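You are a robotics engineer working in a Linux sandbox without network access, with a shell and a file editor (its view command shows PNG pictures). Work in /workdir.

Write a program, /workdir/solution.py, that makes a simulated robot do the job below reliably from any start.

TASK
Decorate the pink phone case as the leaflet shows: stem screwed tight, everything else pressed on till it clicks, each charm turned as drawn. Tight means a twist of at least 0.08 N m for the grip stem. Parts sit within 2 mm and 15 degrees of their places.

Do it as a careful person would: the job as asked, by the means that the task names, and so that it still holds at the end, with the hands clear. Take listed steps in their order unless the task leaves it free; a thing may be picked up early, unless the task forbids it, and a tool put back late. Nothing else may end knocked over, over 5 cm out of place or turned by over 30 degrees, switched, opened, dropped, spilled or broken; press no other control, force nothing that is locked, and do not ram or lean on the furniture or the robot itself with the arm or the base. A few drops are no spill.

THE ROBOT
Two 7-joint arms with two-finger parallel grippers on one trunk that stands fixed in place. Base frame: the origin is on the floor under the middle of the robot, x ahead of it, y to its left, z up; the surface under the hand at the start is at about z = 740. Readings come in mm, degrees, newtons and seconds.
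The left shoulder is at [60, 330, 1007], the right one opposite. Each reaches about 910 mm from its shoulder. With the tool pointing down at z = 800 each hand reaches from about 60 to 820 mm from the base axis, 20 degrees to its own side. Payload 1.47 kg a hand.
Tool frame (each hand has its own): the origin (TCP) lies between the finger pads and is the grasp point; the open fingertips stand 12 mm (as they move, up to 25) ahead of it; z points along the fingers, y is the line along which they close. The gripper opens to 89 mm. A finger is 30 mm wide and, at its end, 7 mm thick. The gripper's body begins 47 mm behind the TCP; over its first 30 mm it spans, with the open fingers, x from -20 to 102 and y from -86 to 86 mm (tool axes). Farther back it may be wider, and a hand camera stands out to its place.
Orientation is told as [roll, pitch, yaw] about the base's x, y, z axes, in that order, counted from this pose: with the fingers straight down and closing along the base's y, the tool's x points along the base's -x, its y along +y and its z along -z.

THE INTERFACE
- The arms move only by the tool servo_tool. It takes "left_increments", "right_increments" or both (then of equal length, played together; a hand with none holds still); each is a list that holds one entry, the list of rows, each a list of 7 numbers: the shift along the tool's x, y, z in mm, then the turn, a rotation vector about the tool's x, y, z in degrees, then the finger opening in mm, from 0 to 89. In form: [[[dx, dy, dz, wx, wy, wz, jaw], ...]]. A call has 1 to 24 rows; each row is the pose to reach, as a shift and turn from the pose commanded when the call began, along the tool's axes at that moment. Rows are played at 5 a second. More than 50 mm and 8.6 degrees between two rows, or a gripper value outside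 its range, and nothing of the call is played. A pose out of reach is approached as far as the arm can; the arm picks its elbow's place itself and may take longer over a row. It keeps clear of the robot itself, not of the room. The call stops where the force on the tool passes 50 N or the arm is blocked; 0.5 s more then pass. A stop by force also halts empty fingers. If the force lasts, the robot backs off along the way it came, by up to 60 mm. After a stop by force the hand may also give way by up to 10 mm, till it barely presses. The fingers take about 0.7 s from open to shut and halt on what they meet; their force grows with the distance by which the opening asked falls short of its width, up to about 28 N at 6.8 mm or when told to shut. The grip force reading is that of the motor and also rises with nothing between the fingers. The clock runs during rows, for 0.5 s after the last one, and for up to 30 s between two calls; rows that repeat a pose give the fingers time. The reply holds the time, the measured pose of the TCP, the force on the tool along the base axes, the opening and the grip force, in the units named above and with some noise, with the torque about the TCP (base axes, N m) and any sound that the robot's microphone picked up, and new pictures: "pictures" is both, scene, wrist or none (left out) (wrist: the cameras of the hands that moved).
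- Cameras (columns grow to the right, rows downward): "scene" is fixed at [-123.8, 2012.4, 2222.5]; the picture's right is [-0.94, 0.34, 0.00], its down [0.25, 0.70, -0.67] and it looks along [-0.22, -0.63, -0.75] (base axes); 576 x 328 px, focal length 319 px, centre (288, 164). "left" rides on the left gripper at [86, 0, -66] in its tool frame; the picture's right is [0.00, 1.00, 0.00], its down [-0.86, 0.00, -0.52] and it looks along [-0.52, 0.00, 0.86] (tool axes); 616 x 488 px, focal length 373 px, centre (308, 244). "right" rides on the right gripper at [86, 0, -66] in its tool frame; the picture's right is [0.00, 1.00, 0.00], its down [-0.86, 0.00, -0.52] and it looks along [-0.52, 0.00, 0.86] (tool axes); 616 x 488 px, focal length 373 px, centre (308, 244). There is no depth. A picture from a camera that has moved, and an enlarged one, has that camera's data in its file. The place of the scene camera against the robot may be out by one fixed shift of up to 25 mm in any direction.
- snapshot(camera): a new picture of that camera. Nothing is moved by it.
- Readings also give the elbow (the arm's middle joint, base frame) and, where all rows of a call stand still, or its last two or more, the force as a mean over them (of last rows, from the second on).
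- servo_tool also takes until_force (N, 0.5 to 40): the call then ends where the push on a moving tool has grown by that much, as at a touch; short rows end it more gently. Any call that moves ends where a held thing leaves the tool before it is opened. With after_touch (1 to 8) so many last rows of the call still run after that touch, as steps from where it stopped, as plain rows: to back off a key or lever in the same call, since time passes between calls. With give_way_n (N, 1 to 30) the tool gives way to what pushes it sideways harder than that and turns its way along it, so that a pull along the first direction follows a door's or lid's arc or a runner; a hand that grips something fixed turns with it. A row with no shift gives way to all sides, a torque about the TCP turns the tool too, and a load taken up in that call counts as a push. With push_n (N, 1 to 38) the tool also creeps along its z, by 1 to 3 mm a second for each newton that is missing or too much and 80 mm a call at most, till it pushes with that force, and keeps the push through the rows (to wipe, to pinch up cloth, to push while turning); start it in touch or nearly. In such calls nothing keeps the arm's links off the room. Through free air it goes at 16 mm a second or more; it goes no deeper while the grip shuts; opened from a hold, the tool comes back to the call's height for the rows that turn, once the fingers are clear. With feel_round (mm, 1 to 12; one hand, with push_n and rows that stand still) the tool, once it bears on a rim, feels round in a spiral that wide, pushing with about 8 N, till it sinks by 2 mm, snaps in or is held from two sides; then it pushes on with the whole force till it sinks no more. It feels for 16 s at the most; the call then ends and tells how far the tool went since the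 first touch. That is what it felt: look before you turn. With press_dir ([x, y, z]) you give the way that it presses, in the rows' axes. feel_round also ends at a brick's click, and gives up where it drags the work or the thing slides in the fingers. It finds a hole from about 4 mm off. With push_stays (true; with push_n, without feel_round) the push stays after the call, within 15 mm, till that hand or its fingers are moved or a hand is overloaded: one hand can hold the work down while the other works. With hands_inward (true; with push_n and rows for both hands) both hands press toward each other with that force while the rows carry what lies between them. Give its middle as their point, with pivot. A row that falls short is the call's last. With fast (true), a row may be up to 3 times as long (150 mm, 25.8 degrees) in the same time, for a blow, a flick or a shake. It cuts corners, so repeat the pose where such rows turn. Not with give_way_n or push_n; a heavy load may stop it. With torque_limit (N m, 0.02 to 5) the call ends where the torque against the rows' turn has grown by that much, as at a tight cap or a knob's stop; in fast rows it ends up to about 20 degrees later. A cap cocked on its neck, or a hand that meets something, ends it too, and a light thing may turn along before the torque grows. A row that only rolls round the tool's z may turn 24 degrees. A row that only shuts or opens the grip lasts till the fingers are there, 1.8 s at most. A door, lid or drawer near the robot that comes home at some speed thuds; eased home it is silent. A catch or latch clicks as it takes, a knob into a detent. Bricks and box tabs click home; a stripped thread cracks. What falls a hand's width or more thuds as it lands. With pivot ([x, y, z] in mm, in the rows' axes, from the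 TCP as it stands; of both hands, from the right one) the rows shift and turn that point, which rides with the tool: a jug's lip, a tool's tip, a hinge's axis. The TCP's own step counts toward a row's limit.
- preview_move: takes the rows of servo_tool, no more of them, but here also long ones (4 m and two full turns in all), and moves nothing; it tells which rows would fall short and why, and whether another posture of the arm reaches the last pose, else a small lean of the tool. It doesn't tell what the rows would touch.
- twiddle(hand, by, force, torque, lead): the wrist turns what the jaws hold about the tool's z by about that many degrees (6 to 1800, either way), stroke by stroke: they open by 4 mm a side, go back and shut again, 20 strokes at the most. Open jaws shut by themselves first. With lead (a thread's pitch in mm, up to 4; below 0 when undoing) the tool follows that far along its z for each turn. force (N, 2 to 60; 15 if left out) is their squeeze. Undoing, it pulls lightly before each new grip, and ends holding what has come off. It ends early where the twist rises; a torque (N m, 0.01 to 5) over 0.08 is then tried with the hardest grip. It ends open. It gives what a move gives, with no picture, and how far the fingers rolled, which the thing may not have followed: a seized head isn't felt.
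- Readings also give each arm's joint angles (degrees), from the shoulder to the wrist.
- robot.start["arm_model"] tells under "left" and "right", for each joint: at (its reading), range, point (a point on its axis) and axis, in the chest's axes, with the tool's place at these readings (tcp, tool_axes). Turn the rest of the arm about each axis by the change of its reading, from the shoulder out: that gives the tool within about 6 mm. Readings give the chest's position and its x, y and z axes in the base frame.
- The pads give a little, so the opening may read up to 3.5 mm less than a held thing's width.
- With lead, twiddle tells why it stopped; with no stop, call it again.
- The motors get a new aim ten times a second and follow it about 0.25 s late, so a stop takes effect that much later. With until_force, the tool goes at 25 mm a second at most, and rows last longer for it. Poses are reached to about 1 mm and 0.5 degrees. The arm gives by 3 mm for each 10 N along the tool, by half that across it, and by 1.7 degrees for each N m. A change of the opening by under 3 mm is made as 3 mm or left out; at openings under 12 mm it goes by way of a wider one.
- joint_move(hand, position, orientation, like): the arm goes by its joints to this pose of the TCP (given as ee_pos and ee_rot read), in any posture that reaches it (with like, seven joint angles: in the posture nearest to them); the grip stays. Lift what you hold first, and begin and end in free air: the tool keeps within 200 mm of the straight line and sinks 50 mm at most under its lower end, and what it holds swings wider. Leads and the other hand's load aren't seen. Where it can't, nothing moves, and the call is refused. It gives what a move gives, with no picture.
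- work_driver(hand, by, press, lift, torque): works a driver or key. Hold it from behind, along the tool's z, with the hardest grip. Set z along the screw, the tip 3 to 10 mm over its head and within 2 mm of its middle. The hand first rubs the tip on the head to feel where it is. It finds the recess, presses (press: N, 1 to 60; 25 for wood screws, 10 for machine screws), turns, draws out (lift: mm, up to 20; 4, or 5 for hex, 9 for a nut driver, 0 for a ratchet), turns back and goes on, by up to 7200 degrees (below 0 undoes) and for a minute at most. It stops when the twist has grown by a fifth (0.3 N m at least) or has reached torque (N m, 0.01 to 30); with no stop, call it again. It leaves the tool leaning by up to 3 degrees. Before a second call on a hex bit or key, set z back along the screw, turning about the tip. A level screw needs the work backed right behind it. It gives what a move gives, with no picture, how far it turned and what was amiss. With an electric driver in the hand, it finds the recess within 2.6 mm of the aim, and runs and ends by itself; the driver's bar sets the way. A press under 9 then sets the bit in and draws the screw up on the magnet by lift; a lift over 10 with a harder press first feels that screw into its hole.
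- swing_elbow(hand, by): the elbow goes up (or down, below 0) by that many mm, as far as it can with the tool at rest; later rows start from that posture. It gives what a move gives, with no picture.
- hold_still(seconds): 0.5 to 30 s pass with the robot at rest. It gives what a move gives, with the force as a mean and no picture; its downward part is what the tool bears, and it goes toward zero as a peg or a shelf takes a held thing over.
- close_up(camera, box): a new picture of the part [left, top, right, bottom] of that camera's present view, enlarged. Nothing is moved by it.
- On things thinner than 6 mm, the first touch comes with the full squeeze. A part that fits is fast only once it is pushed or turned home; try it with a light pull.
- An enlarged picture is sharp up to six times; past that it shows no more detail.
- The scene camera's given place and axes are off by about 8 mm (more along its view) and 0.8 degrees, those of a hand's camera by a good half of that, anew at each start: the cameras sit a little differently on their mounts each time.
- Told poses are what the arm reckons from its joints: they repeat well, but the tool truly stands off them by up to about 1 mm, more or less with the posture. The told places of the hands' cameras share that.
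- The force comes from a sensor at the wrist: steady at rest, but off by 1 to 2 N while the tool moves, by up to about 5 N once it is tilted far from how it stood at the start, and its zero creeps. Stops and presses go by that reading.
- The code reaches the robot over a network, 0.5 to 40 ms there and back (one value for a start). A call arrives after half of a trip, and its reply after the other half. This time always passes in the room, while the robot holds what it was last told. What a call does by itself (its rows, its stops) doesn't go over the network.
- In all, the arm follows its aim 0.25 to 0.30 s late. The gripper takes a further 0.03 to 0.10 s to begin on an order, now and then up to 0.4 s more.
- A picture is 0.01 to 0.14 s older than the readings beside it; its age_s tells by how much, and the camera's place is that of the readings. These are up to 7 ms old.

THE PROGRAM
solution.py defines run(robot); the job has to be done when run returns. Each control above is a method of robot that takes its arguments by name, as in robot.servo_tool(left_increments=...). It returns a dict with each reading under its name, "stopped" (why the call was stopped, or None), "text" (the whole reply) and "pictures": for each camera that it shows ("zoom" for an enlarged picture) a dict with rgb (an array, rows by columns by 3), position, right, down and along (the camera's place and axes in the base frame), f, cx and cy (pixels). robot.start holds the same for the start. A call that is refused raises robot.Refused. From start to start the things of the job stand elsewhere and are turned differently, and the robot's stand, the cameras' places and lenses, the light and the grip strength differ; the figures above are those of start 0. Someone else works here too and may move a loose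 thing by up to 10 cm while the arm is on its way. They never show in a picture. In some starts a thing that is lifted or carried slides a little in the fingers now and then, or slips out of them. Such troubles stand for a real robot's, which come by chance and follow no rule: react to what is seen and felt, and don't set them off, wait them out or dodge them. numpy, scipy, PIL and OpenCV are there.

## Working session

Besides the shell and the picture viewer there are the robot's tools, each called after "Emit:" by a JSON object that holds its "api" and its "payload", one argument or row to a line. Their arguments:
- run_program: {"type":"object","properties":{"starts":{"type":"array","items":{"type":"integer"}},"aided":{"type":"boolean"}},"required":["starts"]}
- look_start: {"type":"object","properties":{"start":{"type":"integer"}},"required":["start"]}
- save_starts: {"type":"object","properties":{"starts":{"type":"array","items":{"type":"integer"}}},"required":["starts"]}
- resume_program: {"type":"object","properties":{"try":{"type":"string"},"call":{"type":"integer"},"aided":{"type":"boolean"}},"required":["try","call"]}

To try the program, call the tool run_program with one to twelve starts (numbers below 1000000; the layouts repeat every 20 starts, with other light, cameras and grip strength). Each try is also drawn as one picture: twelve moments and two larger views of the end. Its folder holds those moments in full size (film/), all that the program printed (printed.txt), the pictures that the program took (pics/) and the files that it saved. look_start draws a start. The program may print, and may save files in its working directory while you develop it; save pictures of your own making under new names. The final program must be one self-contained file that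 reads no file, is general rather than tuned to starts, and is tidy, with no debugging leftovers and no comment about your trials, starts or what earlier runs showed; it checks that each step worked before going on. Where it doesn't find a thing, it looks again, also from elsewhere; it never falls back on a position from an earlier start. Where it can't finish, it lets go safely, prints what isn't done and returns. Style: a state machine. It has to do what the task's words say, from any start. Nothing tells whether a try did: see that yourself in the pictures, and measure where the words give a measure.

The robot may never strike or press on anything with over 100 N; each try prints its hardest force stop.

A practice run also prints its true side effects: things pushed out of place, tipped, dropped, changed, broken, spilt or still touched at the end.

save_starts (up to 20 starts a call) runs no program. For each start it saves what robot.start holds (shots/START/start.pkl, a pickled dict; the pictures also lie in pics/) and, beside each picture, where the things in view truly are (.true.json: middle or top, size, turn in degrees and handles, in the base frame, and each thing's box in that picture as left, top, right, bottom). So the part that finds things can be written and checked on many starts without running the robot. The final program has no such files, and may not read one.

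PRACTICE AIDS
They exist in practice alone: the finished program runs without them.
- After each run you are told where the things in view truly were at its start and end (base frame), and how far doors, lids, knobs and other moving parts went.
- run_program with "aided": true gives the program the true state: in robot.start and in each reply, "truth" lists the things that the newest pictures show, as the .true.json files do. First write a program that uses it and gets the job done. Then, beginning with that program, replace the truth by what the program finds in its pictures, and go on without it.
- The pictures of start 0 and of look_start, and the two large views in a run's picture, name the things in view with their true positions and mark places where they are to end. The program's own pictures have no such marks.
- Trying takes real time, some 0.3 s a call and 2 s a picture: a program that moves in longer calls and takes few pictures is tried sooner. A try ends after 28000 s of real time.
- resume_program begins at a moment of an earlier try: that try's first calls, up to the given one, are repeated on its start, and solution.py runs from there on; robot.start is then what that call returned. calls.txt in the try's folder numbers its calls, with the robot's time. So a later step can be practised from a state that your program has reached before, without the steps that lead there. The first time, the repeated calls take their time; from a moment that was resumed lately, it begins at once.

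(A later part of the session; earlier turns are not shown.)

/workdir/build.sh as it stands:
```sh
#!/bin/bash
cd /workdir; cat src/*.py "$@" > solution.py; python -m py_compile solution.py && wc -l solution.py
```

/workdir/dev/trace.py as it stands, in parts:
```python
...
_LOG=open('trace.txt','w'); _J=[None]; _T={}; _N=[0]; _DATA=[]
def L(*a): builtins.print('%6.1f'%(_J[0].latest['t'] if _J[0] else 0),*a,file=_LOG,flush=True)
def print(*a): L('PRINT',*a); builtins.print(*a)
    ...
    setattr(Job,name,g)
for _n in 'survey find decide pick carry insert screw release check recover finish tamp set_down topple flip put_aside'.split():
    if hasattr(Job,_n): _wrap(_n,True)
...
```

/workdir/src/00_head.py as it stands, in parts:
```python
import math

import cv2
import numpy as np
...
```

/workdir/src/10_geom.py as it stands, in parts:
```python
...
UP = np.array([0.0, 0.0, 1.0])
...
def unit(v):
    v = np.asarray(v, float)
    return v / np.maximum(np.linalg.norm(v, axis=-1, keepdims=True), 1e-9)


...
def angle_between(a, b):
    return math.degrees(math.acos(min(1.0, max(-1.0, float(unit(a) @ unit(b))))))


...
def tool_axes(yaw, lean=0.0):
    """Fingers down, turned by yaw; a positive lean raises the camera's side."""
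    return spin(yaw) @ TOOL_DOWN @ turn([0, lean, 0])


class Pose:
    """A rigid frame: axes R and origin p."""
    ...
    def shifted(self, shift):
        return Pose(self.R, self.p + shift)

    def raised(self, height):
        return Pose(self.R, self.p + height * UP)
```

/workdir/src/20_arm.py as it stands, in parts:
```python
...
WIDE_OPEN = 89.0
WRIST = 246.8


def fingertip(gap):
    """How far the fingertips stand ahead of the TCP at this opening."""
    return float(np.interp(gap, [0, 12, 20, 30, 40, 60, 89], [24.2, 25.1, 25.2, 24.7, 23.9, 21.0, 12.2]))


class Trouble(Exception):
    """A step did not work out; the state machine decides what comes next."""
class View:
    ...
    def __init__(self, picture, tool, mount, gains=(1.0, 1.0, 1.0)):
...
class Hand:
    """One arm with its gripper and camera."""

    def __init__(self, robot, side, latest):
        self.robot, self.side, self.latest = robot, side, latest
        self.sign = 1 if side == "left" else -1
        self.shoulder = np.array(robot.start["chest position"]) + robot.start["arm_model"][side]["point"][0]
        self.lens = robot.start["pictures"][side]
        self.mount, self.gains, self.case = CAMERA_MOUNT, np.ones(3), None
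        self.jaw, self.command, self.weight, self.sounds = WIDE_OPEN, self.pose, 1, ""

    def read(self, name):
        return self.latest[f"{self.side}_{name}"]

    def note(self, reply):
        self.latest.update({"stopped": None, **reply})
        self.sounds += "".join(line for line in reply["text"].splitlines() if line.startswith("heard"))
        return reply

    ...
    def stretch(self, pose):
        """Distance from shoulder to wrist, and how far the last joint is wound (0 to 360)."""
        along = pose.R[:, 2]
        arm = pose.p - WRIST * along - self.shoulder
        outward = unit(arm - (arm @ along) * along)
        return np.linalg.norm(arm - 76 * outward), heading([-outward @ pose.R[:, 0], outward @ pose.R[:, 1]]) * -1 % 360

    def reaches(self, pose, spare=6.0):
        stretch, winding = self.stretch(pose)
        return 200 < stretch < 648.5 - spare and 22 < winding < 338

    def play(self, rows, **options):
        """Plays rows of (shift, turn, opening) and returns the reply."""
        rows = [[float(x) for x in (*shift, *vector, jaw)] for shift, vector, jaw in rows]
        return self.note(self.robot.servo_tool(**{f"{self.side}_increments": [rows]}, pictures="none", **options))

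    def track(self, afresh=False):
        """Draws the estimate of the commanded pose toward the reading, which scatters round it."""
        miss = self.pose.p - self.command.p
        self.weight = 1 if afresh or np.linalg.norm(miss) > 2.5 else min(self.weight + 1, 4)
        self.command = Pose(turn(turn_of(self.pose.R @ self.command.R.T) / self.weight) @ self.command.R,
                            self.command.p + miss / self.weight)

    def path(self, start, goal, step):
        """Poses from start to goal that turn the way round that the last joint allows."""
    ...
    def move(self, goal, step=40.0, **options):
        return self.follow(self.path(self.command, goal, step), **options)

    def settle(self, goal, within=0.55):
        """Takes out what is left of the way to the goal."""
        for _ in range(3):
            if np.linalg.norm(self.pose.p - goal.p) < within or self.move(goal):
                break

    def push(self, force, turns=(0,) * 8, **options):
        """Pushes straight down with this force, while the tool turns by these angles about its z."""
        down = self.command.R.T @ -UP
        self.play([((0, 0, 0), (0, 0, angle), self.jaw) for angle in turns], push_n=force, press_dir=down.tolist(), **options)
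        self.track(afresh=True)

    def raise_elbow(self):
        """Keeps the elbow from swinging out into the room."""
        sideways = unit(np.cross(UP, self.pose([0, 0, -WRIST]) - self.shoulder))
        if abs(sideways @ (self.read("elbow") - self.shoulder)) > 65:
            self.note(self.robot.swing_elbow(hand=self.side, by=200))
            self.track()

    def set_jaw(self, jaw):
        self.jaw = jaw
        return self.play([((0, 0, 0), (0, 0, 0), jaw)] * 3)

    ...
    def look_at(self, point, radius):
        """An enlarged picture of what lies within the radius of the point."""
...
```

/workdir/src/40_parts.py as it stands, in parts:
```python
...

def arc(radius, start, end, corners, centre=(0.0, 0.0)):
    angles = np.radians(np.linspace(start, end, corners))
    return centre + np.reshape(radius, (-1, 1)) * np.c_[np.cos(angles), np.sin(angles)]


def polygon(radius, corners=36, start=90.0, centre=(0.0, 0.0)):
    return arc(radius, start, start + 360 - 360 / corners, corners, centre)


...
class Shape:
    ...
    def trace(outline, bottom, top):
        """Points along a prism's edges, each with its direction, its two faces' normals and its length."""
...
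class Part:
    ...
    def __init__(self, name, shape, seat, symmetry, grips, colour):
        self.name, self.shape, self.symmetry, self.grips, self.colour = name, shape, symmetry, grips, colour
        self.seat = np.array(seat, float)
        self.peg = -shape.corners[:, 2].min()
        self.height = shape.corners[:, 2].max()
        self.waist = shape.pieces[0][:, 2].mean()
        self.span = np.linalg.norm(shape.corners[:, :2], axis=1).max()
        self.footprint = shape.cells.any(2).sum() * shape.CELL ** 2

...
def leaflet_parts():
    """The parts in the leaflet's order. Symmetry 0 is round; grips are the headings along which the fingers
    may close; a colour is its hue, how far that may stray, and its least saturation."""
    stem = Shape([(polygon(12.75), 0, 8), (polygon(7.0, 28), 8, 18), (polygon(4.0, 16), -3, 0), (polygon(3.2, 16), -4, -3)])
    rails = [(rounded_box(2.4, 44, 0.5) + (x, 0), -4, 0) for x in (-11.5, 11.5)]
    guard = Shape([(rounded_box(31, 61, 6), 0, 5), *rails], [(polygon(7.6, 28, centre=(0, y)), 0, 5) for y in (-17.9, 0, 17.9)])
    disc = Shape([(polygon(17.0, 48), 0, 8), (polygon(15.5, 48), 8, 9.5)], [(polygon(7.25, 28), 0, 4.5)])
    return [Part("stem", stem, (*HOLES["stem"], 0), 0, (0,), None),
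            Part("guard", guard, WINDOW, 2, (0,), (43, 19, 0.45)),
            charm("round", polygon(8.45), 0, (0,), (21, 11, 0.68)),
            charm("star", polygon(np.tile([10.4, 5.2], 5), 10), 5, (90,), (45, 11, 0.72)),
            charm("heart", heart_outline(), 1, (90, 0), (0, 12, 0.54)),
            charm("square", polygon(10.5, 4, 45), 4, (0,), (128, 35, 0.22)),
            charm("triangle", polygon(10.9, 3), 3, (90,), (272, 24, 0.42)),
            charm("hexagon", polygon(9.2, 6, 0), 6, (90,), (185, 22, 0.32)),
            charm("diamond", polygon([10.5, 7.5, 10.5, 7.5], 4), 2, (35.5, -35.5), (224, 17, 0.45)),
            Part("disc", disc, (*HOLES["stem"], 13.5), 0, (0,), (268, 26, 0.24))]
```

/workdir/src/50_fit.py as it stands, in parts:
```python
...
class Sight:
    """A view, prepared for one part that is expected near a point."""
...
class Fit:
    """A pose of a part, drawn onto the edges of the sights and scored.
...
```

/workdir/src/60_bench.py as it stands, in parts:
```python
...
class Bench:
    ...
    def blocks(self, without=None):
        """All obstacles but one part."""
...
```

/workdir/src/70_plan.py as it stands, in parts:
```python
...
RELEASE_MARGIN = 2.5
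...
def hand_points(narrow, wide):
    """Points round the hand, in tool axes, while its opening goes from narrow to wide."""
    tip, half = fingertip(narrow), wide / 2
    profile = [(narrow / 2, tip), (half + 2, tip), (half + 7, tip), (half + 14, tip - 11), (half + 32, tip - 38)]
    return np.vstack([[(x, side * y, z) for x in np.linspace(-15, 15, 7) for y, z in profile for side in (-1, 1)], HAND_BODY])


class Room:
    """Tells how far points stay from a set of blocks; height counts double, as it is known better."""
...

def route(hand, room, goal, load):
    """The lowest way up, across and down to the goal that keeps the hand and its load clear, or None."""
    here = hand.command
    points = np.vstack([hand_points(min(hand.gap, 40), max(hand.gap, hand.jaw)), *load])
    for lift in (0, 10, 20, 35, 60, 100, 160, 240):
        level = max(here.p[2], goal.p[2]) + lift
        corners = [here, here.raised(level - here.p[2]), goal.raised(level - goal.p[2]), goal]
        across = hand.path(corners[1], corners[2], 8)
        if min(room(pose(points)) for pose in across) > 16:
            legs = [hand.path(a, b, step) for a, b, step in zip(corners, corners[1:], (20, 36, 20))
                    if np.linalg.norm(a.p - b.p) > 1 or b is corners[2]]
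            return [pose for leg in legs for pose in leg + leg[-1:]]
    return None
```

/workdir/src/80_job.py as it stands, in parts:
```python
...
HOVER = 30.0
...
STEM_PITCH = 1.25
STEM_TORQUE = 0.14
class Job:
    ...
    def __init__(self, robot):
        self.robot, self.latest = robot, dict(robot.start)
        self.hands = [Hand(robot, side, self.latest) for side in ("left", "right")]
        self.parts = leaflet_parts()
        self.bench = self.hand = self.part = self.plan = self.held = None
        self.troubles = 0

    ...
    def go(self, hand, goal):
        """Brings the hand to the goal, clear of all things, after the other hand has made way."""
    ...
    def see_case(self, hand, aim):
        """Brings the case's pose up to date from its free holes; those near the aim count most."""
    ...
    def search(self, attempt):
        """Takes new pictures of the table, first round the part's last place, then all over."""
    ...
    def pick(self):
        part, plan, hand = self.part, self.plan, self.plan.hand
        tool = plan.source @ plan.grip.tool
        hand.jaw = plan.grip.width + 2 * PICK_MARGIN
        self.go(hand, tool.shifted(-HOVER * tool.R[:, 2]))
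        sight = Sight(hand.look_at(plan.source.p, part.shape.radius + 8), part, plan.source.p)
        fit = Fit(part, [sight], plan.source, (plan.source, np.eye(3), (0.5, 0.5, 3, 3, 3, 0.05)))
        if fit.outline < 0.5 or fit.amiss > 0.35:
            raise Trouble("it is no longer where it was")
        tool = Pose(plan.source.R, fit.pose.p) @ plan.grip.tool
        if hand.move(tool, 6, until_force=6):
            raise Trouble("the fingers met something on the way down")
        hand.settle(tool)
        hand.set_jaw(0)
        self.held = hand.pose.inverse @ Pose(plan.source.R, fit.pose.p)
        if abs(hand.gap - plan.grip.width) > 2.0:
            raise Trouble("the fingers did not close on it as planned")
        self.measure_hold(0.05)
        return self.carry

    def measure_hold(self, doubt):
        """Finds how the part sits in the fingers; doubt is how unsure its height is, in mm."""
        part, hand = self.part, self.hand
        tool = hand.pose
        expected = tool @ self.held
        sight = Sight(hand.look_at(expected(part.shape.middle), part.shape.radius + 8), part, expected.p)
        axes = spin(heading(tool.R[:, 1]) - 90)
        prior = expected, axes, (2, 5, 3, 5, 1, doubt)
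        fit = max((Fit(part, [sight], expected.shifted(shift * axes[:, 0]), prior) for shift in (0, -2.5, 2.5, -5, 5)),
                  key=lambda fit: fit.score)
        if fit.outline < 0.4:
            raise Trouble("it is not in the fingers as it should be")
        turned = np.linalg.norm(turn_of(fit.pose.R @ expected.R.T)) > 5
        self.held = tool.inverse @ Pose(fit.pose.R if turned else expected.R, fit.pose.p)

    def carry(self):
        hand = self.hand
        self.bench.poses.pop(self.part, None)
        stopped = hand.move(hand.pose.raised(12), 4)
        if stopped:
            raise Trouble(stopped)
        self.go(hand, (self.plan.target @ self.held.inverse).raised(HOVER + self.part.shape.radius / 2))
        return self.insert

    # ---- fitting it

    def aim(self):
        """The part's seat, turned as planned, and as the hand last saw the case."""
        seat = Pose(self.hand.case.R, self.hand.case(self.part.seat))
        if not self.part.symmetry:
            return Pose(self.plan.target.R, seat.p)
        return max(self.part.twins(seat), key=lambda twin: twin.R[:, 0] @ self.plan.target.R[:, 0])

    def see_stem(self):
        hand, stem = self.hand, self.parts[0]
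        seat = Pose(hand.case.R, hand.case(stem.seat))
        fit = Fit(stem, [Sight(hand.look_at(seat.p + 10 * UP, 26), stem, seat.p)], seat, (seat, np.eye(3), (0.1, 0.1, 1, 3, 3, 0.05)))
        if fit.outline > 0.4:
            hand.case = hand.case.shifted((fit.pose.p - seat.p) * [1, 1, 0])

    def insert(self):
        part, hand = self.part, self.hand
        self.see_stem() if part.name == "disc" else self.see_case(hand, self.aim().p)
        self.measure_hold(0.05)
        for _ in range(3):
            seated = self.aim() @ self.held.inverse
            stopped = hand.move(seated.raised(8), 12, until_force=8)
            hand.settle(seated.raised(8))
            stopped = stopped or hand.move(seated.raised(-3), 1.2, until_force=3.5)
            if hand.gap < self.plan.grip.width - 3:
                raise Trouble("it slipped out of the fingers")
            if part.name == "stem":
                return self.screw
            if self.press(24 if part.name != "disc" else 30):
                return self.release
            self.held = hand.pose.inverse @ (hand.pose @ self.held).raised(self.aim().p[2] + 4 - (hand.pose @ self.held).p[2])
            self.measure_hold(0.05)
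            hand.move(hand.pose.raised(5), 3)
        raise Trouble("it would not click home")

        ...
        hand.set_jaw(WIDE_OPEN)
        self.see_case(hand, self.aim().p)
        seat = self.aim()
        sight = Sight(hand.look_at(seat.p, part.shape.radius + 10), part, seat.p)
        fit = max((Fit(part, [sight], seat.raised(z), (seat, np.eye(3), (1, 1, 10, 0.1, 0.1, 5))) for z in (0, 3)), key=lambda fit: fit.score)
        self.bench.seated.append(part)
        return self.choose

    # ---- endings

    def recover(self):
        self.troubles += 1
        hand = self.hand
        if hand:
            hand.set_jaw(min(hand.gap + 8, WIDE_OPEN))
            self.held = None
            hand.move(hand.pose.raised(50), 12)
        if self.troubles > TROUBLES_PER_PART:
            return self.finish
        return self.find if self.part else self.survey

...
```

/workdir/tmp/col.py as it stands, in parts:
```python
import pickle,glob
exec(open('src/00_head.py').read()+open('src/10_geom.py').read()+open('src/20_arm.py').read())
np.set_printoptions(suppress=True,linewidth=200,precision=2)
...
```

```bash
cd /workdir
python - <<'EOF'
p='src/20_arm.py'; s=open(p).read()
old=s[s.index("    def push(self"):s.index("    def raise_elbow")]
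new='''    def relax(self):
        """Makes the tool's present pose the commanded one, which ends any push."""
        self.note(self.robot.joint_move(hand=self.side, position=self.read("ee_pos"), orientation=self.read("ee_rot"),
                                        like=self.read("joint angles")))
        self.track(afresh=True)

    def touch(self, goal):
        """Goes slowly to the goal. Tells whether it met something on the way."""
        return "row's line" in (self.move(goal, 1.2, until_force=3) or "")

    def press(self, force):
        """Presses straight down; the aim leans toward the shoulder, as the arm gives outward under load."""
        way = 0.5 * unit((self.shoulder - self.pose.p) * [1, 1, 0]) - UP
        if not self.move(self.command.shifted(min(force + 3, 30) * way), 1.47, until_force=force):
            self.relax()

    def push(self, force, turns=(0,) * 4, **options):
        """Keeps up a downward push while the tool turns by these angles about its z."""
        down = self.command.R.T @ -UP
        self.play([((0, 0, 0), (0, 0, angle), self.jaw) for angle in turns], push_n=force, press_dir=down.tolist(), **options)
        self.relax()

'''
s=s.replace(old,new)
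s=s.replace("def __init__(self, robot, side, latest):\n        self.robot, self.side, self.latest = robot, side, latest","def __init__(self, robot, side, latest, sounds):\n        self.robot, self.side, self.latest, self.sounds = robot, side, latest, sounds")
s=s.replace('self.jaw, self.command, self.weight, self.sounds = WIDE_OPEN, self.pose, 1, ""','self.jaw, self.command, self.weight = WIDE_OPEN, self.pose, 1')
s=s.replace('''self.sounds += "".join(line for line in reply["text"].splitlines() if line.startswith("heard"))''','''self.sounds.update(re.findall(r"\\w+", " ".join(re.findall(r"heard:(.*)", reply["text"]))))''')
open(p,'w').write(s)
p='src/00_head.py'; s=open(p).read()
s=s.replace("import math\n","import math\nimport re\n"); open(p,'w').write(s)

p='src/70_plan.py'; s=open(p).read()
s=s.replace("(half + 7, tip), (half + 14, tip - 11), (half + 32, tip - 38)]","(half + 7, tip), (half + 9.5, tip - 3.5), (half + 12, tip - 7),\n               (half + 14, tip - 11), (half + 20, tip - 20), (half + 32, tip - 38)]")
old=s[s.index("def route("):]
new='''def route(hand, room, goal, load):
    """The lowest way up, across and down to the goal that keeps the hand and its load clear, or None."""
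    here = hand.command
    points = np.vstack([hand_points(min(hand.gap, hand.jaw, 40), max(hand.gap, hand.jaw)), *load])
    for lift in (0, 10, 20, 35, 50, 70, 100, 140, 190, 250, 320):
        level = min(here.p[2], goal.p[2]) + lift
        corners = [here, *(pose.raised(max(level - pose.p[2], 0)) for pose in (here, goal)), goal]
        across = hand.path(corners[1], corners[2], 8)
        if all(room(pose(points)) > 20 and hand.stretch(pose)[0] < ARM_LENGTH for pose in across):
            legs = [hand.path(a, b, step) for a, b, step in zip(corners, corners[1:], (20, 36, 20))
                    if np.linalg.norm(a.p - b.p) > 1 or b is corners[2]]
            return [pose for leg in legs for pose in leg + leg[-1:]]
    return None
'''
s=s.replace(old,new); open(p,'w').write(s)
p='src/20_arm.py'; s=open(p).read()
s=s.replace("WRIST = 246.8\n","WRIST = 246.8\nARM_LENGTH = 647.0\n").replace('''    def reaches(self, pose, spare=6.0):''','''    def reaches(self, pose):''').replace("648.5 - spare","ARM_LENGTH - 5")
open(p,'w').write(s)

p='src/80_job.py'; s=open(p).read()
s=s.replace('''        self.robot, self.latest = robot, dict(robot.start)
        self.hands = [Hand(robot, side, self.latest) for side in ("left", "right")]''','''        self.robot, self.sounds, latest = robot, set(), dict(robot.start)
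        self.hands = [Hand(robot, side, latest, self.sounds) for side in ("left", "right")]''')
s=s.replace("        return self.insert\n\n    # ---- fitting it","        return self.gauge\n\n    # ---- fitting it")
old=s[s.index("    def insert(self):"):s.index("    # ---- endings")]
new='''    def line_up(self):
        """Looks at the seat and at the part in the fingers. Returns the tool's pose that would join them."""
        self.see_stem() if self.part.name == "disc" else self.see_case(self.hand, self.aim().p)
        self.measure_hold()
        return self.aim() @ self.held.inverse

    def lower(self, tool):
        """Lowers the held part toward this pose of the tool till it touches."""
        hand = self.hand
        stopped = hand.move(tool.raised(7), 8, until_force=6)
        if not stopped:
            hand.settle(tool.raised(7))
            hand.touch(tool.raised(-8))
        if hand.gap < self.plan.grip.width - 3:
            raise Trouble("it slipped out of the fingers")

    def height(self):
        """How far the held part is above its seat."""
        return (self.hand.pose @ self.held).p[2] - self.aim().p[2]

    def gauge(self):
        """Touches down beside the seat, which tells how low the part hangs in the fingers."""
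        hand, part = self.hand, self.part
        beside = 5.5 * math.copysign(1, part.seat[0]) * hand.case.R[:, 0] + part.reach * UP
        self.lower(self.line_up().shifted(beside))
        self.held = hand.pose.inverse @ (hand.pose @ self.held).raised(part.reach - self.height())
        hand.move(hand.command.raised(10), 5)
        hand.move((self.aim() @ self.held.inverse).raised(HOVER))
        return self.insert

    def insert(self):
        hand, part = self.hand, self.part
        self.sounds.clear()
        self.lower(self.line_up())
        if part.name == "stem":
            return self.screw
        hand.press(6)
        if self.height() > part.reach - 1.6:
            hand.push(10, feel_round=3)
        if self.height() > part.reach - 1.6 and "snap" not in self.sounds:
            raise Trouble("it does not go into its seat")
        for force in (17, 25):
            if "snap" not in self.sounds:
                hand.press(force)
        return self.release

    def screw(self):
        hand = self.hand
        axis = self.held.p
        for _ in range(2):
            hand.push(5, range(8, 97, 8), pivot=axis.tolist())
        centre = hand.pose(axis)
        hand.set_jaw(self.plan.grip.width + 8)
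        self.held = None
        hand.settle(Pose(hand.command.R, [*centre[:2], hand.pose.p[2]]))
        for _ in range(4):
            reply = hand.note(self.robot.twiddle(hand=hand.side, by=360, force=20, torque=STEM_TORQUE, lead=STEM_PITCH))
            hand.relax()
            if "torque asked for" in reply["text"]:
                self.sounds.add("snap")
                return self.release
        raise Trouble("it does not get tight")

    def release(self):
        hand = self.hand
        hand.set_jaw(hand.gap + 2 * RELEASE_MARGIN)
        self.held = None
        self.withdraw()
        return self.check

    def withdraw(self):
        hand = self.hand
        hand.move(hand.command.shifted(-12 * hand.command.R[:, 2]), 3, until_force=4)
        hand.move(hand.command.raised(28), 10, until_force=8)

    def check(self):
        part, hand = self.part, self.hand
        hand.set_jaw(WIDE_OPEN)
        self.see_case(hand, self.aim().p)
        seat = self.aim()
        sight = Sight(hand.look_at(seat.p, part.shape.radius + 10), part, seat.p)
        fit = max((Fit(part, [sight], seat.raised(z), (seat, np.eye(3), (1, 1, 10, 0.1, 0.1, 5))) for z in (0, 3)), key=lambda fit: fit.score)
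        if fit.outline < 0.45 or abs(fit.pose.p[2] - seat.p[2]) > 3:
            raise Trouble("it is not in its seat")
        if "snap" not in self.sounds or "pop" in self.sounds:
            return self.tamp
        self.bench.seated.append(part)
        return self.choose

    def tamp(self):
        """Presses the part home with the shut fingertips."""
        part, hand = self.part, self.hand
        top, room = self.aim().p + part.height * UP, Room(self.bench.blocks(without=part))
        poses = [Pose(R, top - fingertip(0) * R[:, 2]) for lean in (0, -8, 8, -16, 16) for R in (tool_axes(yaw, lean) for yaw in range(0, 360, 15))]
        pose = max((pose for pose in poses if hand.reaches(pose.raised(HOVER))),
                   key=lambda pose: min(room(pose(hand_points(0, 0))), 6) - 0.3 * angle_between(pose.R[:, 2], -UP) - 0.01 * angle_between(pose.R[:, 0], hand.pose.R[:, 0]))
        hand.set_jaw(0)
        self.go(hand, pose.raised(HOVER))
        self.sounds.clear()
        hand.move(pose.raised(6), 8, until_force=6)
        hand.settle(pose.raised(6))
        hand.touch(pose.raised(-4))
        hand.press(32)
        self.withdraw()
        if "snap" not in self.sounds:
            raise Trouble("it would not click home")
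        return self.check

'''
s=s.replace(old,new)
s=s.replace("self.measure_hold(0.05)","self.measure_hold()").replace('''    def measure_hold(self, doubt):
        """Finds how the part sits in the fingers; doubt is how unsure its height is, in mm."""''','''    def measure_hold(self):
        """Finds how the part sits in the fingers."""''').replace("(2, 5, 3, 5, 1, doubt)","(2, 5, 3, 5, 1, 0.05)")
s=s.replace("hand.move(hand.pose.raised(12), 4)","hand.move(hand.command.raised(12), 4)").replace("hand.move(hand.pose.raised(50), 12)","hand.relax()\n            hand.move(hand.command.raised(50), 12)")
open(p,'w').write(s)
p='src/40_parts.py'; s=open(p).read()
s=s.replace("self.peg = -shape.corners[:, 2].min()","self.reach = -shape.corners[:, 2].min() or SOCKET_DEPTH").replace("[(polygon(7.25, 28), 0, 4.5)]","[(polygon(7.25, 28), 0, SOCKET_DEPTH)]").replace("def arc(radius","SOCKET_DEPTH = 4.5\n\n\ndef arc(radius")
open(p,'w').write(s)
p='dev/trace.py'; s=open(p).read()
s=s.replace("_J[0].latest['t']","_J[0].hands[0].latest['t']").replace("'survey find decide pick carry insert","'survey find decide pick carry gauge insert")
s+='''
def _hw(name):
    f=getattr(Hand,name)
    def g(self,*a,**k):
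        r=f(self,*a,**k); J=_J[0]
        if J.held and J.plan: L(' >',name,a[0] if name!='touch' else '',((self.pose@J.held).p-J.aim().p).round(1),J.sounds or '')
        return r
    setattr(Hand,name,g)
for _n in('touch','press','push'): _hw(_n)
'''
open(p,'w').write(s)
EOF
grep -n "\.peg" src/*; ./build.sh dev/trace.py
cat > dev/sum.py <<'EOF'
import sys,glob,re
for f in sorted(glob.glob(f'/workdir/runs/{sys.argv[1]}*/trace.txt')):
    print('#####',f.split('/')[-2]); line=''
    for l in open(f):
        l=re.sub(r' +',' ',l.strip()).replace('[ ','[').replace(' ]',']'); t,_,b=l.partition(' ')
        if b.startswith('== '):
            w=b.split()
            if w[1]=='find': print(line); line=f'{t} {w[2]}:'
            elif w[1] not in('decide','pick','carry','gauge','insert','release','check','survey','screw'): line+=' '+w[1].upper()
        elif b.startswith('fit inspect'): line+=' T'+re.search(r'tilt (\d+)',b)[1]
        elif b.startswith('plan'): line+=' '+b[5]+b[b.index('('):b.index(')')+1].replace(' ','')
        elif b.startswith('>') and len(sys.argv)>2: line+=' '+b[2:].replace('touch ','t').replace('press ','p').replace("{'snap'}",'S')
        elif b.startswith('PRINT'): line+=' !!'+b[6:].split(': ',1)[-1][:110]
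        elif b.startswith('fit check') and len(sys.argv)>2: line+=' chk'+re.search(r'out (\S+)',b)[1]
        elif b.startswith('TRUTH'):
            d=eval(b[6:b.index('}')+1]); line+=' =>z%d y%d T%d'%(d['centre'][2],d['yaw'],d['tilt'])
        elif 'pop' in b or 'thud' in b or 'leant' in b or 'Traceback' in b: line+=' **'+re.search('pop|thud|leant|Traceback',b)[0]
    print(line)
EOF
```

```text
1446 solution.py
```

Emit:
{"api": "run_program", "payload": {
  "starts": [1,2,3,9],
  "aided": true
}}

```text
start 1: the program ran to its end; ended at 579 s after 385 calls; force stops 0; side effects: none; picture: runs/022_start1/film.png
truly, at the start (base frame, mm): star charm middle [549.0, 220.0, 754.0], turned -70.0 degrees; round charm middle [609.0, 277.0, 758.0], turned 142.0 degrees; triangle charm middle [575.0, -131.0, 754.0], turned -115.0 degrees; square charm middle [498.0, 220.0, 754.0], turned -60.0 degrees; heart charm middle [523.0, -130.0, 754.0], turned -50.0 degrees; diamond charm middle [612.0, -124.0, 758.0], turned 3.0 degrees; hexagon charm middle [573.0, 270.0, 754.0], turned -75.0 degrees; camera guard middle [436.0, -44.0, 744.0], turned 133.0 degrees; grip stem middle [498.0, -80.0, 759.0], turned -90.0 degrees; grip disc middle [566.0, -199.0, 745.0], turned -154.0 degrees; oval charm middle [523.0, 270.0, 754.0], turned -65.0 degrees; charm case middle [538.0, 70.0, 762.0], turned -90.0 degrees; pentagon charm middle [549.0, -80.0, 754.0], turned -65.0 degrees
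truly, at the end (base frame, mm): star charm middle [605.0, 49.0, 771.0], turned -91.0 degrees; round charm middle [572.0, 49.0, 771.0], turned 118.0 degrees; triangle charm middle [507.0, 95.0, 771.0], turned -89.0 degrees; square charm middle [505.0, 45.0, 771.0], turned -90.0 degrees; heart charm middle [486.0, 70.0, 771.0], turned -90.0 degrees; hexagon charm middle [469.0, 45.0, 771.0], turned -90.0 degrees; camera guard middle [584.0, 89.0, 770.0], turned 90.0 degrees; grip stem middle [533.0, 70.0, 776.0], turned 104.0 degrees; grip disc middle [533.0, 70.0, 787.0], turned -128.0 degrees
The case is decorated.

start 2: the program ran to its end; ended at 573 s after 400 calls; force stops 1, the hardest at 50 N; side effects: none; picture: runs/022_start2/film.png
truly, at the start (base frame, mm): star charm middle [499.0, 220.0, 754.0], turned -70.0 degrees; round charm middle [547.0, 280.0, 758.0], turned 122.0 degrees; triangle charm middle [525.0, -131.0, 754.0], turned -115.0 degrees; square charm middle [448.0, 220.0, 754.0], turned -60.0 degrees; heart charm middle [473.0, -132.0, 757.0], turned 25.0 degrees; diamond charm middle [548.0, -80.0, 754.0], turned -120.0 degrees; hexagon charm middle [509.0, 256.0, 758.0], turned 88.0 degrees; camera guard middle [360.0, -24.0, 744.0], turned 128.0 degrees; grip stem middle [448.0, -80.0, 759.0], turned -90.0 degrees; grip disc middle [322.0, 81.0, 745.0], turned 176.0 degrees; pentagon charm middle [499.0, -80.0, 754.0], turned -65.0 degrees; charm case middle [488.0, 70.0, 762.0], turned -90.0 degrees; oval charm middle [473.0, 270.0, 754.0], turned -65.0 degrees
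truly, at the end (base frame, mm): star charm middle [554.0, 50.0, 771.0], turned -90.0 degrees; round charm middle [521.0, 49.0, 771.0], turned 78.0 degrees; triangle charm middle [457.0, 95.0, 771.0], turned -90.0 degrees; square charm middle [455.0, 45.0, 771.0], turned -89.0 degrees; heart charm middle [436.0, 70.0, 771.0], turned -90.0 degrees; diamond charm middle [418.0, 95.0, 771.0], turned -91.0 degrees; hexagon charm middle [419.0, 45.0, 771.0], turned -30.0 degrees; camera guard middle [534.0, 89.0, 770.0], turned 90.0 degrees; grip stem middle [483.0, 70.0, 776.0], turned 108.0 degrees; grip disc middle [483.0, 70.0, 787.0], turned -175.0 degrees; oval charm middle [473.0, 270.0, 754.0], turned -65.0 degrees; charm case middle [487.0, 70.0, 762.0], turned -90.0 degrees
heart: the fingers did not close on it as planned
The case is decorated.

start 3: the program ran to its end; ended at 693 s after 456 calls; force stops 0; side effects: none; picture: runs/022_start3/film.png
truly, at the start (base frame, mm): star charm middle [449.0, 270.0, 754.0], turned -70.0 degrees; round charm middle [498.0, 270.0, 754.0], turned -90.0 degrees; triangle charm middle [495.0, -72.0, 758.0], turned 120.0 degrees; square charm middle [407.0, 274.0, 758.0], turned -105.0 degrees; heart charm middle [423.0, -80.0, 754.0], turned -50.0 degrees; diamond charm middle [498.0, -30.0, 754.0], turned -120.0 degrees; hexagon charm middle [473.0, 320.0, 754.0], turned -75.0 degrees; camera guard middle [271.0, -56.0, 744.0], turned 11.0 degrees; grip stem middle [398.0, -30.0, 759.0], turned -90.0 degrees; grip disc middle [269.0, 124.0, 745.0], turned 12.0 degrees; pentagon charm middle [449.0, -30.0, 754.0], turned -65.0 degrees; charm case middle [438.0, 120.0, 762.0], turned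 -90.0 degrees; oval charm middle [423.0, 320.0, 754.0], turned -65.0 degrees; leaflet middle [700.0, 157.0, 873.0], turned -72.0 degrees
truly, at the end (base frame, mm): star charm middle [505.0, 98.0, 771.0], turned -91.0 degrees; round charm middle [472.0, 99.0, 771.0], turned -112.0 degrees; triangle charm middle [404.0, 147.0, 771.0], turned 30.0 degrees; square charm middle [405.0, 95.0, 771.0], turned -90.0 degrees; heart charm middle [386.0, 120.0, 771.0], turned -91.0 degrees; diamond charm middle [369.0, 145.0, 771.0], turned -91.0 degrees; hexagon charm middle [369.0, 95.0, 771.0], turned -90.0 degrees; camera guard middle [485.0, 139.0, 770.0], turned 90.0 degrees; grip stem middle [434.0, 120.0, 776.0], turned 105.0 degrees; grip disc middle [434.0, 120.0, 787.0], turned 28.0 degrees; charm case middle [438.0, 120.0, 762.0], turned -90.0 degrees; pocket power bank middle [573.0, 645.0, 771.0], turned -90.0 degrees
heart: it does not go into its seat
triangle: it is no longer where it was
hexagon: stopped in row 6 (left hand): the held thing left the tool; the commanded pose is now the measured one
The case is decorated.

start 9: the program ran to its end; ended at 572 s after 388 calls; force stops 0; side effects: none; picture: runs/022_start9/film.png
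truly, at the start (base frame, mm): star charm middle [599.0, 120.0, 754.0], turned -70.0 degrees; round charm middle [648.0, 120.0, 754.0], turned -90.0 degrees; triangle charm middle [624.0, -220.0, 758.0], turned -13.0 degrees; square charm middle [537.0, 182.0, 758.0], turned -149.0 degrees; heart charm middle [573.0, -230.0, 754.0], turned -50.0 degrees; diamond charm middle [648.0, -180.0, 754.0], turned -120.0 degrees; hexagon charm middle [651.0, 160.0, 758.0], turned -18.0 degrees; camera guard middle [538.0, 271.0, 744.0], turned -126.0 degrees; grip stem middle [548.0, -180.0, 759.0], turned -90.0 degrees; grip disc middle [646.0, -316.0, 745.0], turned -9.0 degrees; pentagon charm middle [599.0, -180.0, 754.0], turned -65.0 degrees; oval charm middle [573.0, 170.0, 754.0], turned -65.0 degrees; charm case middle [588.0, -30.0, 762.0], turned -90.0 degrees
truly, at the end (base frame, mm): star charm middle [655.0, -51.0, 771.0], turned -90.0 degrees; round charm middle [622.0, -51.0, 771.0], turned -104.0 degrees; triangle charm middle [553.0, -3.0, 771.0], turned 30.0 degrees; square charm middle [555.0, -55.0, 771.0], turned -90.0 degrees; heart charm middle [536.0, -30.0, 771.0], turned -89.0 degrees; hexagon charm middle [519.0, -56.0, 771.0], turned -29.0 degrees; camera guard middle [634.0, -11.0, 770.0], turned -90.0 degrees; grip stem middle [583.0, -30.0, 776.0], turned 104.0 degrees; grip disc middle [583.0, -30.0, 787.0], turned 19.0 degrees; purple lead middle [488.0, 465.0, 742.0]
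The case is decorated.
```

```bash
cd /workdir && python dev/sum.py 022 v
```

```text
##### 022_start1

44.5 stem: T2 l(0,0,0,1.5) t[0.6 -6. 4.] t[0.5 0.2 3.] push 5 [0.6 -0.3 2.7] push 5 [0.4 -0.9 2.1] chk0.74 =>z776 y104 T0
169.6 guard: T0 l(0,0,0,0.0) t[0.4 5.3 2.5] S t[0.3 -0.2 1.7] p6 [-0.1 -0. 1.7] p17 [-0. -0.2 0.5] S chk0.82 =>z770 y90 T0
220.7 round: T0 l(0,0,0,1.5) t[0.5 -6. 2.8] S t[0.2 0.1 1.7] p6 [-0.1 -0. 1.8] p17 [-0.3 0.1 0.6] S chk0.91 =>z771 y118 T0
255.9 star: T0 l(90,0,-10,1.5) t[0.5 -5.7 2.7] S t[-0.1 -0.2 1.5] p6 [-0.1 0.1 1.5] p17 [0.4 -0.3 0.3] S chk0.72 =>z771 y-91 T0
292.3 heart: T0 r(90,0,0,1.5) t[0.8 -5.1 3.2] S t[-0. -0.4 4.2] p6 [-1.1 -1.1 1.7] p17 [-0.8 -1.3 0.5] S chk0.88 =>z771 y-90 T0
343.1 square: T0 l(0,0,-7,1.5) t[0.2 -5.5 3.] S t[0.1 -0.4 1.7] p6 [0.1 -0.4 1.6] p17 [0.1 0.2 0.8] S chk0.98 =>z771 y-91 T0
390.0 triangle: T1 r(270,0,-3,0.8) t[0.7 5.7 2.7] S t[-0. -0.2 2.] p6 [-0.1 -0.3 1.9] p17 [0.1 -0.4 0.8] S chk0.88 =>z771 y-90 T0
436.5 hexagon: T0 l(90,0,0,1.5) t[-0.1 -4.9 2.9] S t[0.4 0.4 1.7] p6 [-0.1 0.5 1.5] p17 [-0. 0.8 0.4] S chk0.85 =>z771 y-90 T0
485.3 diamond: T1 r(-35.5,0,0,1.5) t[0.5 5.1 3.] S t[0.2 0.1 2.2] p6 [-0.2 -0.1 2.] p17 [-0.5 -0.6 0.5] S chk0.93 =>z771 y93 T0
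532.7 disc: T0 r(0,0,0,1.5) t[-0.4 -5.5 5.1] S t[0.2 -0.1 0.6] p6 [-0.2 -0.4 0.6] p17 [0.2 -0.2 -1.] S chk0.88 =>z787 y-128 T0 FINISH !!The case is decorated.
##### 022_start2

43.3 stem: T2 l(0,0,0,1.5) t[0.6 -5.6 5.2] t[-0.2 -0.1 3.] push 5 [0.5 0. 2.6] push 5 [0.9 -0.5 2.5] chk0.77 =>z776 y108 T0
155.8 guard: T0 l(0,0,0,0.0) t[0.2 5.4 3.8] S t[0.1 -0.3 1.7] p6 [0.3 -0.4 1.7] p17 [-0.1 0.1 -0.2] S chk0.86 =>z770 y90 T0
202.7 round: T0 l(0,0,0,1.5) t[0. -5.9 2.9] S t[0.1 0. 1.6] p6 [0.1 0.1 1.6] p17 [-0.2 -0.3 0.5] S chk0.87 =>z771 y77 T0
242.4 star: T0 l(270,0,0,1.5) t[0.4 -6.3 4.] S t[-0.1 -0.3 1.7] p6 [-0.2 0. 1.7] p17 [-0.2 -0.2 -0.] S chk0.67 =>z771 y-90 T0
282.9 heart: T23 r(270,0,10,-1.0) !!the fingers did not close on it as planned RECOVER
303.7 heart: T0 r(270,0,0,1.5) t[0.3 -5.2 3.5] S t[0.1 -0.1 1.8] p6 [-0.2 -0.3 1.8] p17 [-0.5 -0.8 0.6] S chk0.88 =>z771 y-90 T0
339.5 square: T1 l(0,0,-7,0.8) t[0.3 -5.8 3.2] S t[-0.1 -0.3 1.7] p6 [-0.3 -0.1 1.7] p17 [-0.5 0.1 0.5] S chk0.99 =>z771 y-90 T0
385.6 triangle: T0 r(270,0,-3,0.8) t[0.5 5.9 2.8] S t[-0.1 0.1 1.8] p6 [-0.3 -0.1 1.7] p17 [0.1 -0.8 0.6] S chk0.89 =>z771 y-90 T0
432.0 hexagon: T0 l(90,0,0,1.5) t[-0.1 -5.6 3.9] S t[-0.1 -0.7 1.9] p6 [0. -0.8 1.8] p17 [-0. -0.1 0.7] S chk0.97 =>z771 y-30 T0
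479.8 diamond: T0 r(-35.5,0,0,1.5) t[0.1 5.4 3.1] S t[-0.1 0.3 1.6] p6 [-0.2 0.2 1.6] p17 [-0.4 -0.6 0.3] S chk0.93 =>z771 y-91 T0
524.4 disc: T0 l(0,0,0,1.5) t[-0.3 -5.8 5.2] S t[0.1 -0.1 0.7] p6 [-0. -0.2 0.8] p17 [-0. 0.3 -1.5] S chk0.92 =>z787 y-175 T0 FINISH !!The case is decorated.
##### 022_start3

43.6 stem: T2 l(0,0,0,1.5) t[0.5 -5.6 4.] t[0.3 -0.1 3.1] push 5 [0.3 -0.1 2.8] push 5 [1. 0.2 2.4] chk0.69 =>z776 y106 T0
164.1 guard: T0 l(0,0,0,0.0) t[0.7 5.3 2.2] S t[0.4 -0.4 1.5] p6 [-0. -0.2 1.4] p17 [-0. -0.5 0.1] S chk0.80 =>z770 y90 T0
221.2 round: T0 l(0,0,0,0.8) t[-0.2 -5.3 2.5] S t[-0. 0.1 1.6] p6 [-0.1 0.1 1.6] p17 [-0.5 0.6 0.3] S chk0.90 =>z771 y-112 T0
261.8 star: T0 l(90,0,-10,1.5) t[-0.4 -5.2 3.6] S t[0.3 0.3 1.8] p6 [-0.2 0.1 1.8] p17 [-0. 0. 0.2] S chk0.64 =>z771 y-91 T0
302.6 heart: T0 l(270,0,0,1.5) t[-0.2 -5.3 3.4] S t[0.1 -0.1 4.4] p6 [0.1 -0.1 4.4] push 10 [-1. -1.5 4.3] !!it does not go into its seat RECOVER
353.3 heart: T1 l(90,0,0,1.5) t[0.4 -5.5 3.2] t[-0.7 0.1 3.6] p6 [-0.7 0.2 1.8] p17 [-1.3 0.9 0.7] S chk0.88 =>z771 y-91 T0
414.2 square: T0 l(0,0,-7,1.5) t[0.2 -5.4 2.2] S t[0.7 -0.1 1.8] p6 [0.6 0. 1.8] p17 [-0.1 0.3 0.6] S chk0.98 =>z771 y-90 T0
461.3 triangle: T2 r(90,0,-7,1.5) !!it is no longer where it was RECOVER
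481.4 triangle: T1 l(90,0,3,0.8) t[-0.1 5.2 3.2] S t[0.1 -0.2 1.6] p6 [0.1 -0.2 1.5] p17 [-0.7 -0.4 0.7] S chk0.94 =>z771 y30 T0
532.7 hexagon: T1 l(90,0,0,0.8) !!stopped in row 6 (left hand): the held thing left the tool; the commanded pose is now the measured one RECOVER
551.2 hexagon: T0 l(90,0,0,1.5) t[0.2 -5.2 3.4] S t[0.3 -0. 1.8] p6 [-0.1 0. 1.8] p17 [0.3 -0.1 0.5] S chk0.91 =>z771 y-90 T0
595.5 diamond: T2 r(-35.5,0,0,0.8) t[0.8 5.5 2.6] S t[-0.2 0.1 1.7] p6 [-0.1 0.1 1.7] p17 [-0.6 -0.9 0.5] S chk0.76 =>z771 y-91 T0
640.5 disc: T0 l(0,0,0,1.5) t[-0.3 -6. 4.9] S t[0.7 -0.4 3.5] p6 [-0.4 0.4 0.7] p17 [0.1 0.7 -0.4] S chk0.92 =>z787 y28 T0 FINISH !!The case is decorated.
##### 022_start9

48.4 stem: T2 r(0,0,0,1.5) t[0.3 -5.3 4.4] t[-0.2 0. 3.] push 5 [-0.3 0. 2.7] push 5 [-0.3 0.7 2.2] chk0.80 =>z776 y104 T0
158.2 guard: T0 l(0,0,0,0.0) t[0.5 5.8 2.3] S t[-0.3 -0.1 1.8] p6 [-0.3 -0. 1.8] p17 [0.1 -0.6 0.8] S chk0.81 =>z770 y-90 T0
201.8 round: T0 l(0,0,0,0.8) t[0. -5.7 3.2] S t[0.2 -0.1 1.5] p6 [-0.4 0.3 1.6] p17 [-0.2 -0.2 0.4] S chk0.82 =>z771 y-105 T0
239.8 star: T0 l(270,0,0,1.5) t[0.1 -5.4 3.7] S t[0.3 -0.3 1.5] p6 [-0.4 -0.1 1.9] p17 [-0.5 -0.2 0.6] S chk0.68 =>z771 y-90 T0
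284.1 heart: T0 r(270,0,0,1.5) t[0.3 -5. 3.4] S t[0.2 0.6 3.] p6 [-0.9 -0.4 1.4] p17 [-1. -0.5 0.4] S chk0.87 =>z771 y-90 T0
329.7 square: T0 l(0,0,7,1.5) t[0.8 -5.7 3.] S t[0. -0.2 1.7] p6 [-0.5 0.6 1.5] p17 [-0.3 1.1 0.4] S chk0.97 =>z771 y-90 T0
378.5 triangle: T2 r(90,0,-7,1.5) t[0.2 4.9 3.7] S t[0.1 -0.3 1.5] p6 [0. -0.2 1.6] p17 [0.4 -0.9 0.1] S chk0.95 =>z771 y31 T0
428.3 hexagon: T0 l(90,0,0,1.5) t[-0.1 -5.8 3.7] S t[-0.1 -0.1 1.8] p6 [-0.7 -0.4 1.5] p17 [-0.7 0.7 0.2] S chk0.91 =>z771 y-30 T0
481.0 diamond: T2 r(-35.5,0,0,1.5) t[0.1 5.6 3.6] S t[-0. -0. 1.8] p6 [-0.3 -0.2 1.8] p17 [-0.5 -0.4 0.5] S chk0.97 =>z771 y-91 T0
527.5 disc: T0 r(0,0,0,1.5) t[0.2 -5.7 4.6] S t[0.5 -0. 0.8] p6 [-0.1 -0. 0.8] p17 [0.4 -0.2 -0.8] S chk0.91 =>z787 y19 T0 FINISH !!The case is decorated.
```

```bash
cd /workdir && awk '/== find heart/{f=1} f' runs/022_start2/trace.txt | head -24 | cut -c1-230; ls runs/022_start{1,2,3}/*heart*; cat > dev/m.py <<'EOF'
import sys,cv2,numpy as np
cols=int(sys.argv[1]); ims=[]
for f in sys.argv[2:]:
    im=cv2.imread(f); n=max(1,round(im.shape[1]/im.shape[0]/1.26)); w=im.shape[1]//n
    ims+=[cv2.resize(im[:,k*w:(k+1)*w],(400,317),interpolation=cv2.INTER_AREA) for k in range(n)]
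while len(ims)%cols: ims.append(ims[0]*0)
cv2.imwrite('/workdir/tmp/a.png',np.vstack([np.hstack(ims[i:i+cols]) for i in range(0,len(ims),cols)]))
EOF
python dev/m.py 4 $(ls runs/022_start3/*heart_measure* | sed -n '2,3p;6p') $(ls runs/022_start1/*heart_measure* | tail -1) $(ls runs/022_start2/*heart* | head -2) $(ls runs/022_start1/*heart_check*)
```

```text
 282.9 == find heart
 286.6    #179 l [ 341.4  400.8 1019. ] w119 E166 F [-0.2 -0.4 -0.2] gap 88.8
 287.5    #180 l [ 340.9  400.  1019.2] w119 E166 F [-0.1 -0.5 -0.1] gap 88.8
 288.6    #181 l [ 341.3  401.2 1019.4] w119 E95 F [-0.1 -0.3  0. ] gap 88.8 left hand out of reach, approached as far as the arm can: row 1
 291.4    #182 r [ 414.5 -171.9  842.5] w129 E7 F [-0.1  0.1  0.7] gap 88.8
 293.1    #184 r [462.5 -64.9 842. ] w120 E-20 F [-0.2 -0.1  0.7] gap 88.8
 293.1  fit inspect [ 472.39 -131.97  755.17] tilt 23.2 yaw 25.2 score 111 out 0.94 amiss 0.01 err [ 0.1  0.1 -0. ] T23
 293.1 == decide heart
 293.1  plan right (270, 0, 10, -1.0) w 16.7 pick [476. 181.] put [483.  42.] cpu 0.3
 293.1 == pick heart
 296.8    #186 r [ 487.9 -137.4  814.5] w181 E-46 F [ 0.1  0.  -0.2] gap 24.9
 298.8    #188 r [ 476.  -136.7  786.4] w181 E-48 F [ 0.2  0.3 -0.1] gap 24.9
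 299.9    #189 r [ 476.  -137.   787.2] w181 E-47 F [ 1.2 -0.2  1.5] gap 0.0 stops so far: 1, the hardest at 50 N stopped in row 1 (right hand): the force on the tool passed its limit at 50 N (the readings are from after the stop)
 299.9  fit pick [ 472.54 -132.01  755.17] tilt 23.2 yaw 25.1 score 60 out 0.94 amiss 0.00 err [ 1.3 -2.   3. ] T0
 299.9 PRINT heart: the fingers did not close on it as planned
 299.9 == recover heart
 301.2    #190 r [ 475.9 -137.   787.1] w181 E-47 F [0.  0.  0.1] gap 8.1 stops so far: 1, the hardest at 50 N
 301.9    #191 r [ 475.9 -137.   787.2] w181 E-47 F [ 0.1  0.1 -0.3] gap 8.1 stops so far: 1, the hardest at 50 N
 303.7    #192 r [ 475.6 -137.   837.6] w180 E-41 F [ 0.1  0.2 -0.2] gap 8.1 stops so far: 1, the hardest at 50 N
 303.7 == find heart
 305.4    #193 r [ 453.7 -202.1  841.4] w178 E4 F [-0.1 -0.1  0.9] gap 88.5 stops so far: 1, the hardest at 50 N
 307.2    #195 r [421.5 -89.  841.4] w161 E-6 F [-0.1 -0.1  0.6] gap 88.5 stops so far: 1, the hardest at 50 N
 307.2  fit inspect [ 472.19 -130.2   752.15] tilt 0.1 yaw 0.5 score 111 out 0.96 amiss 0.00 err [-0.8 -0.1  0.1] T0
 307.2 == decide heart
runs/022_start1/f176_heart_inspect.jpg
runs/022_start1/f183_heart_pre.jpg
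runs/022_start1/f184_heart_measure_hold.jpg
runs/022_start1/f189_heart_measure_hold.jpg
runs/022_start1/f195_heart_measure_hold.jpg
runs/022_start1/f208_heart_check.jpg
runs/022_start2/f185_heart_inspect.jpg
runs/022_start2/f189_heart_pick.jpg
runs/022_start2/f196_heart_inspect.jpg
runs/022_start2/f200_heart_pre.jpg
runs/022_start2/f201_heart_measure_hold.jpg
runs/022_start2/f205_heart_measure_hold.jpg
runs/022_start2/f211_heart_measure_hold.jpg
runs/022_start2/f221_heart_check.jpg
runs/022_start3/f185_heart_inspect.jpg
runs/022_start3/f191_heart_pre.jpg
runs/022_start3/f192_heart_measure_hold.jpg
runs/022_start3/f196_heart_measure_hold.jpg
runs/022_start3/f203_heart_measure_hold.jpg
runs/022_start3/f226_heart_inspect.jpg
runs/022_start3/f231_heart_pre.jpg
runs/022_start3/f232_heart_measure_hold.jpg
runs/022_start3/f236_heart_measure_hold.jpg
runs/022_start3/f242_heart_measure_hold.jpg
runs/022_start3/f252_heart_check.jpg
```

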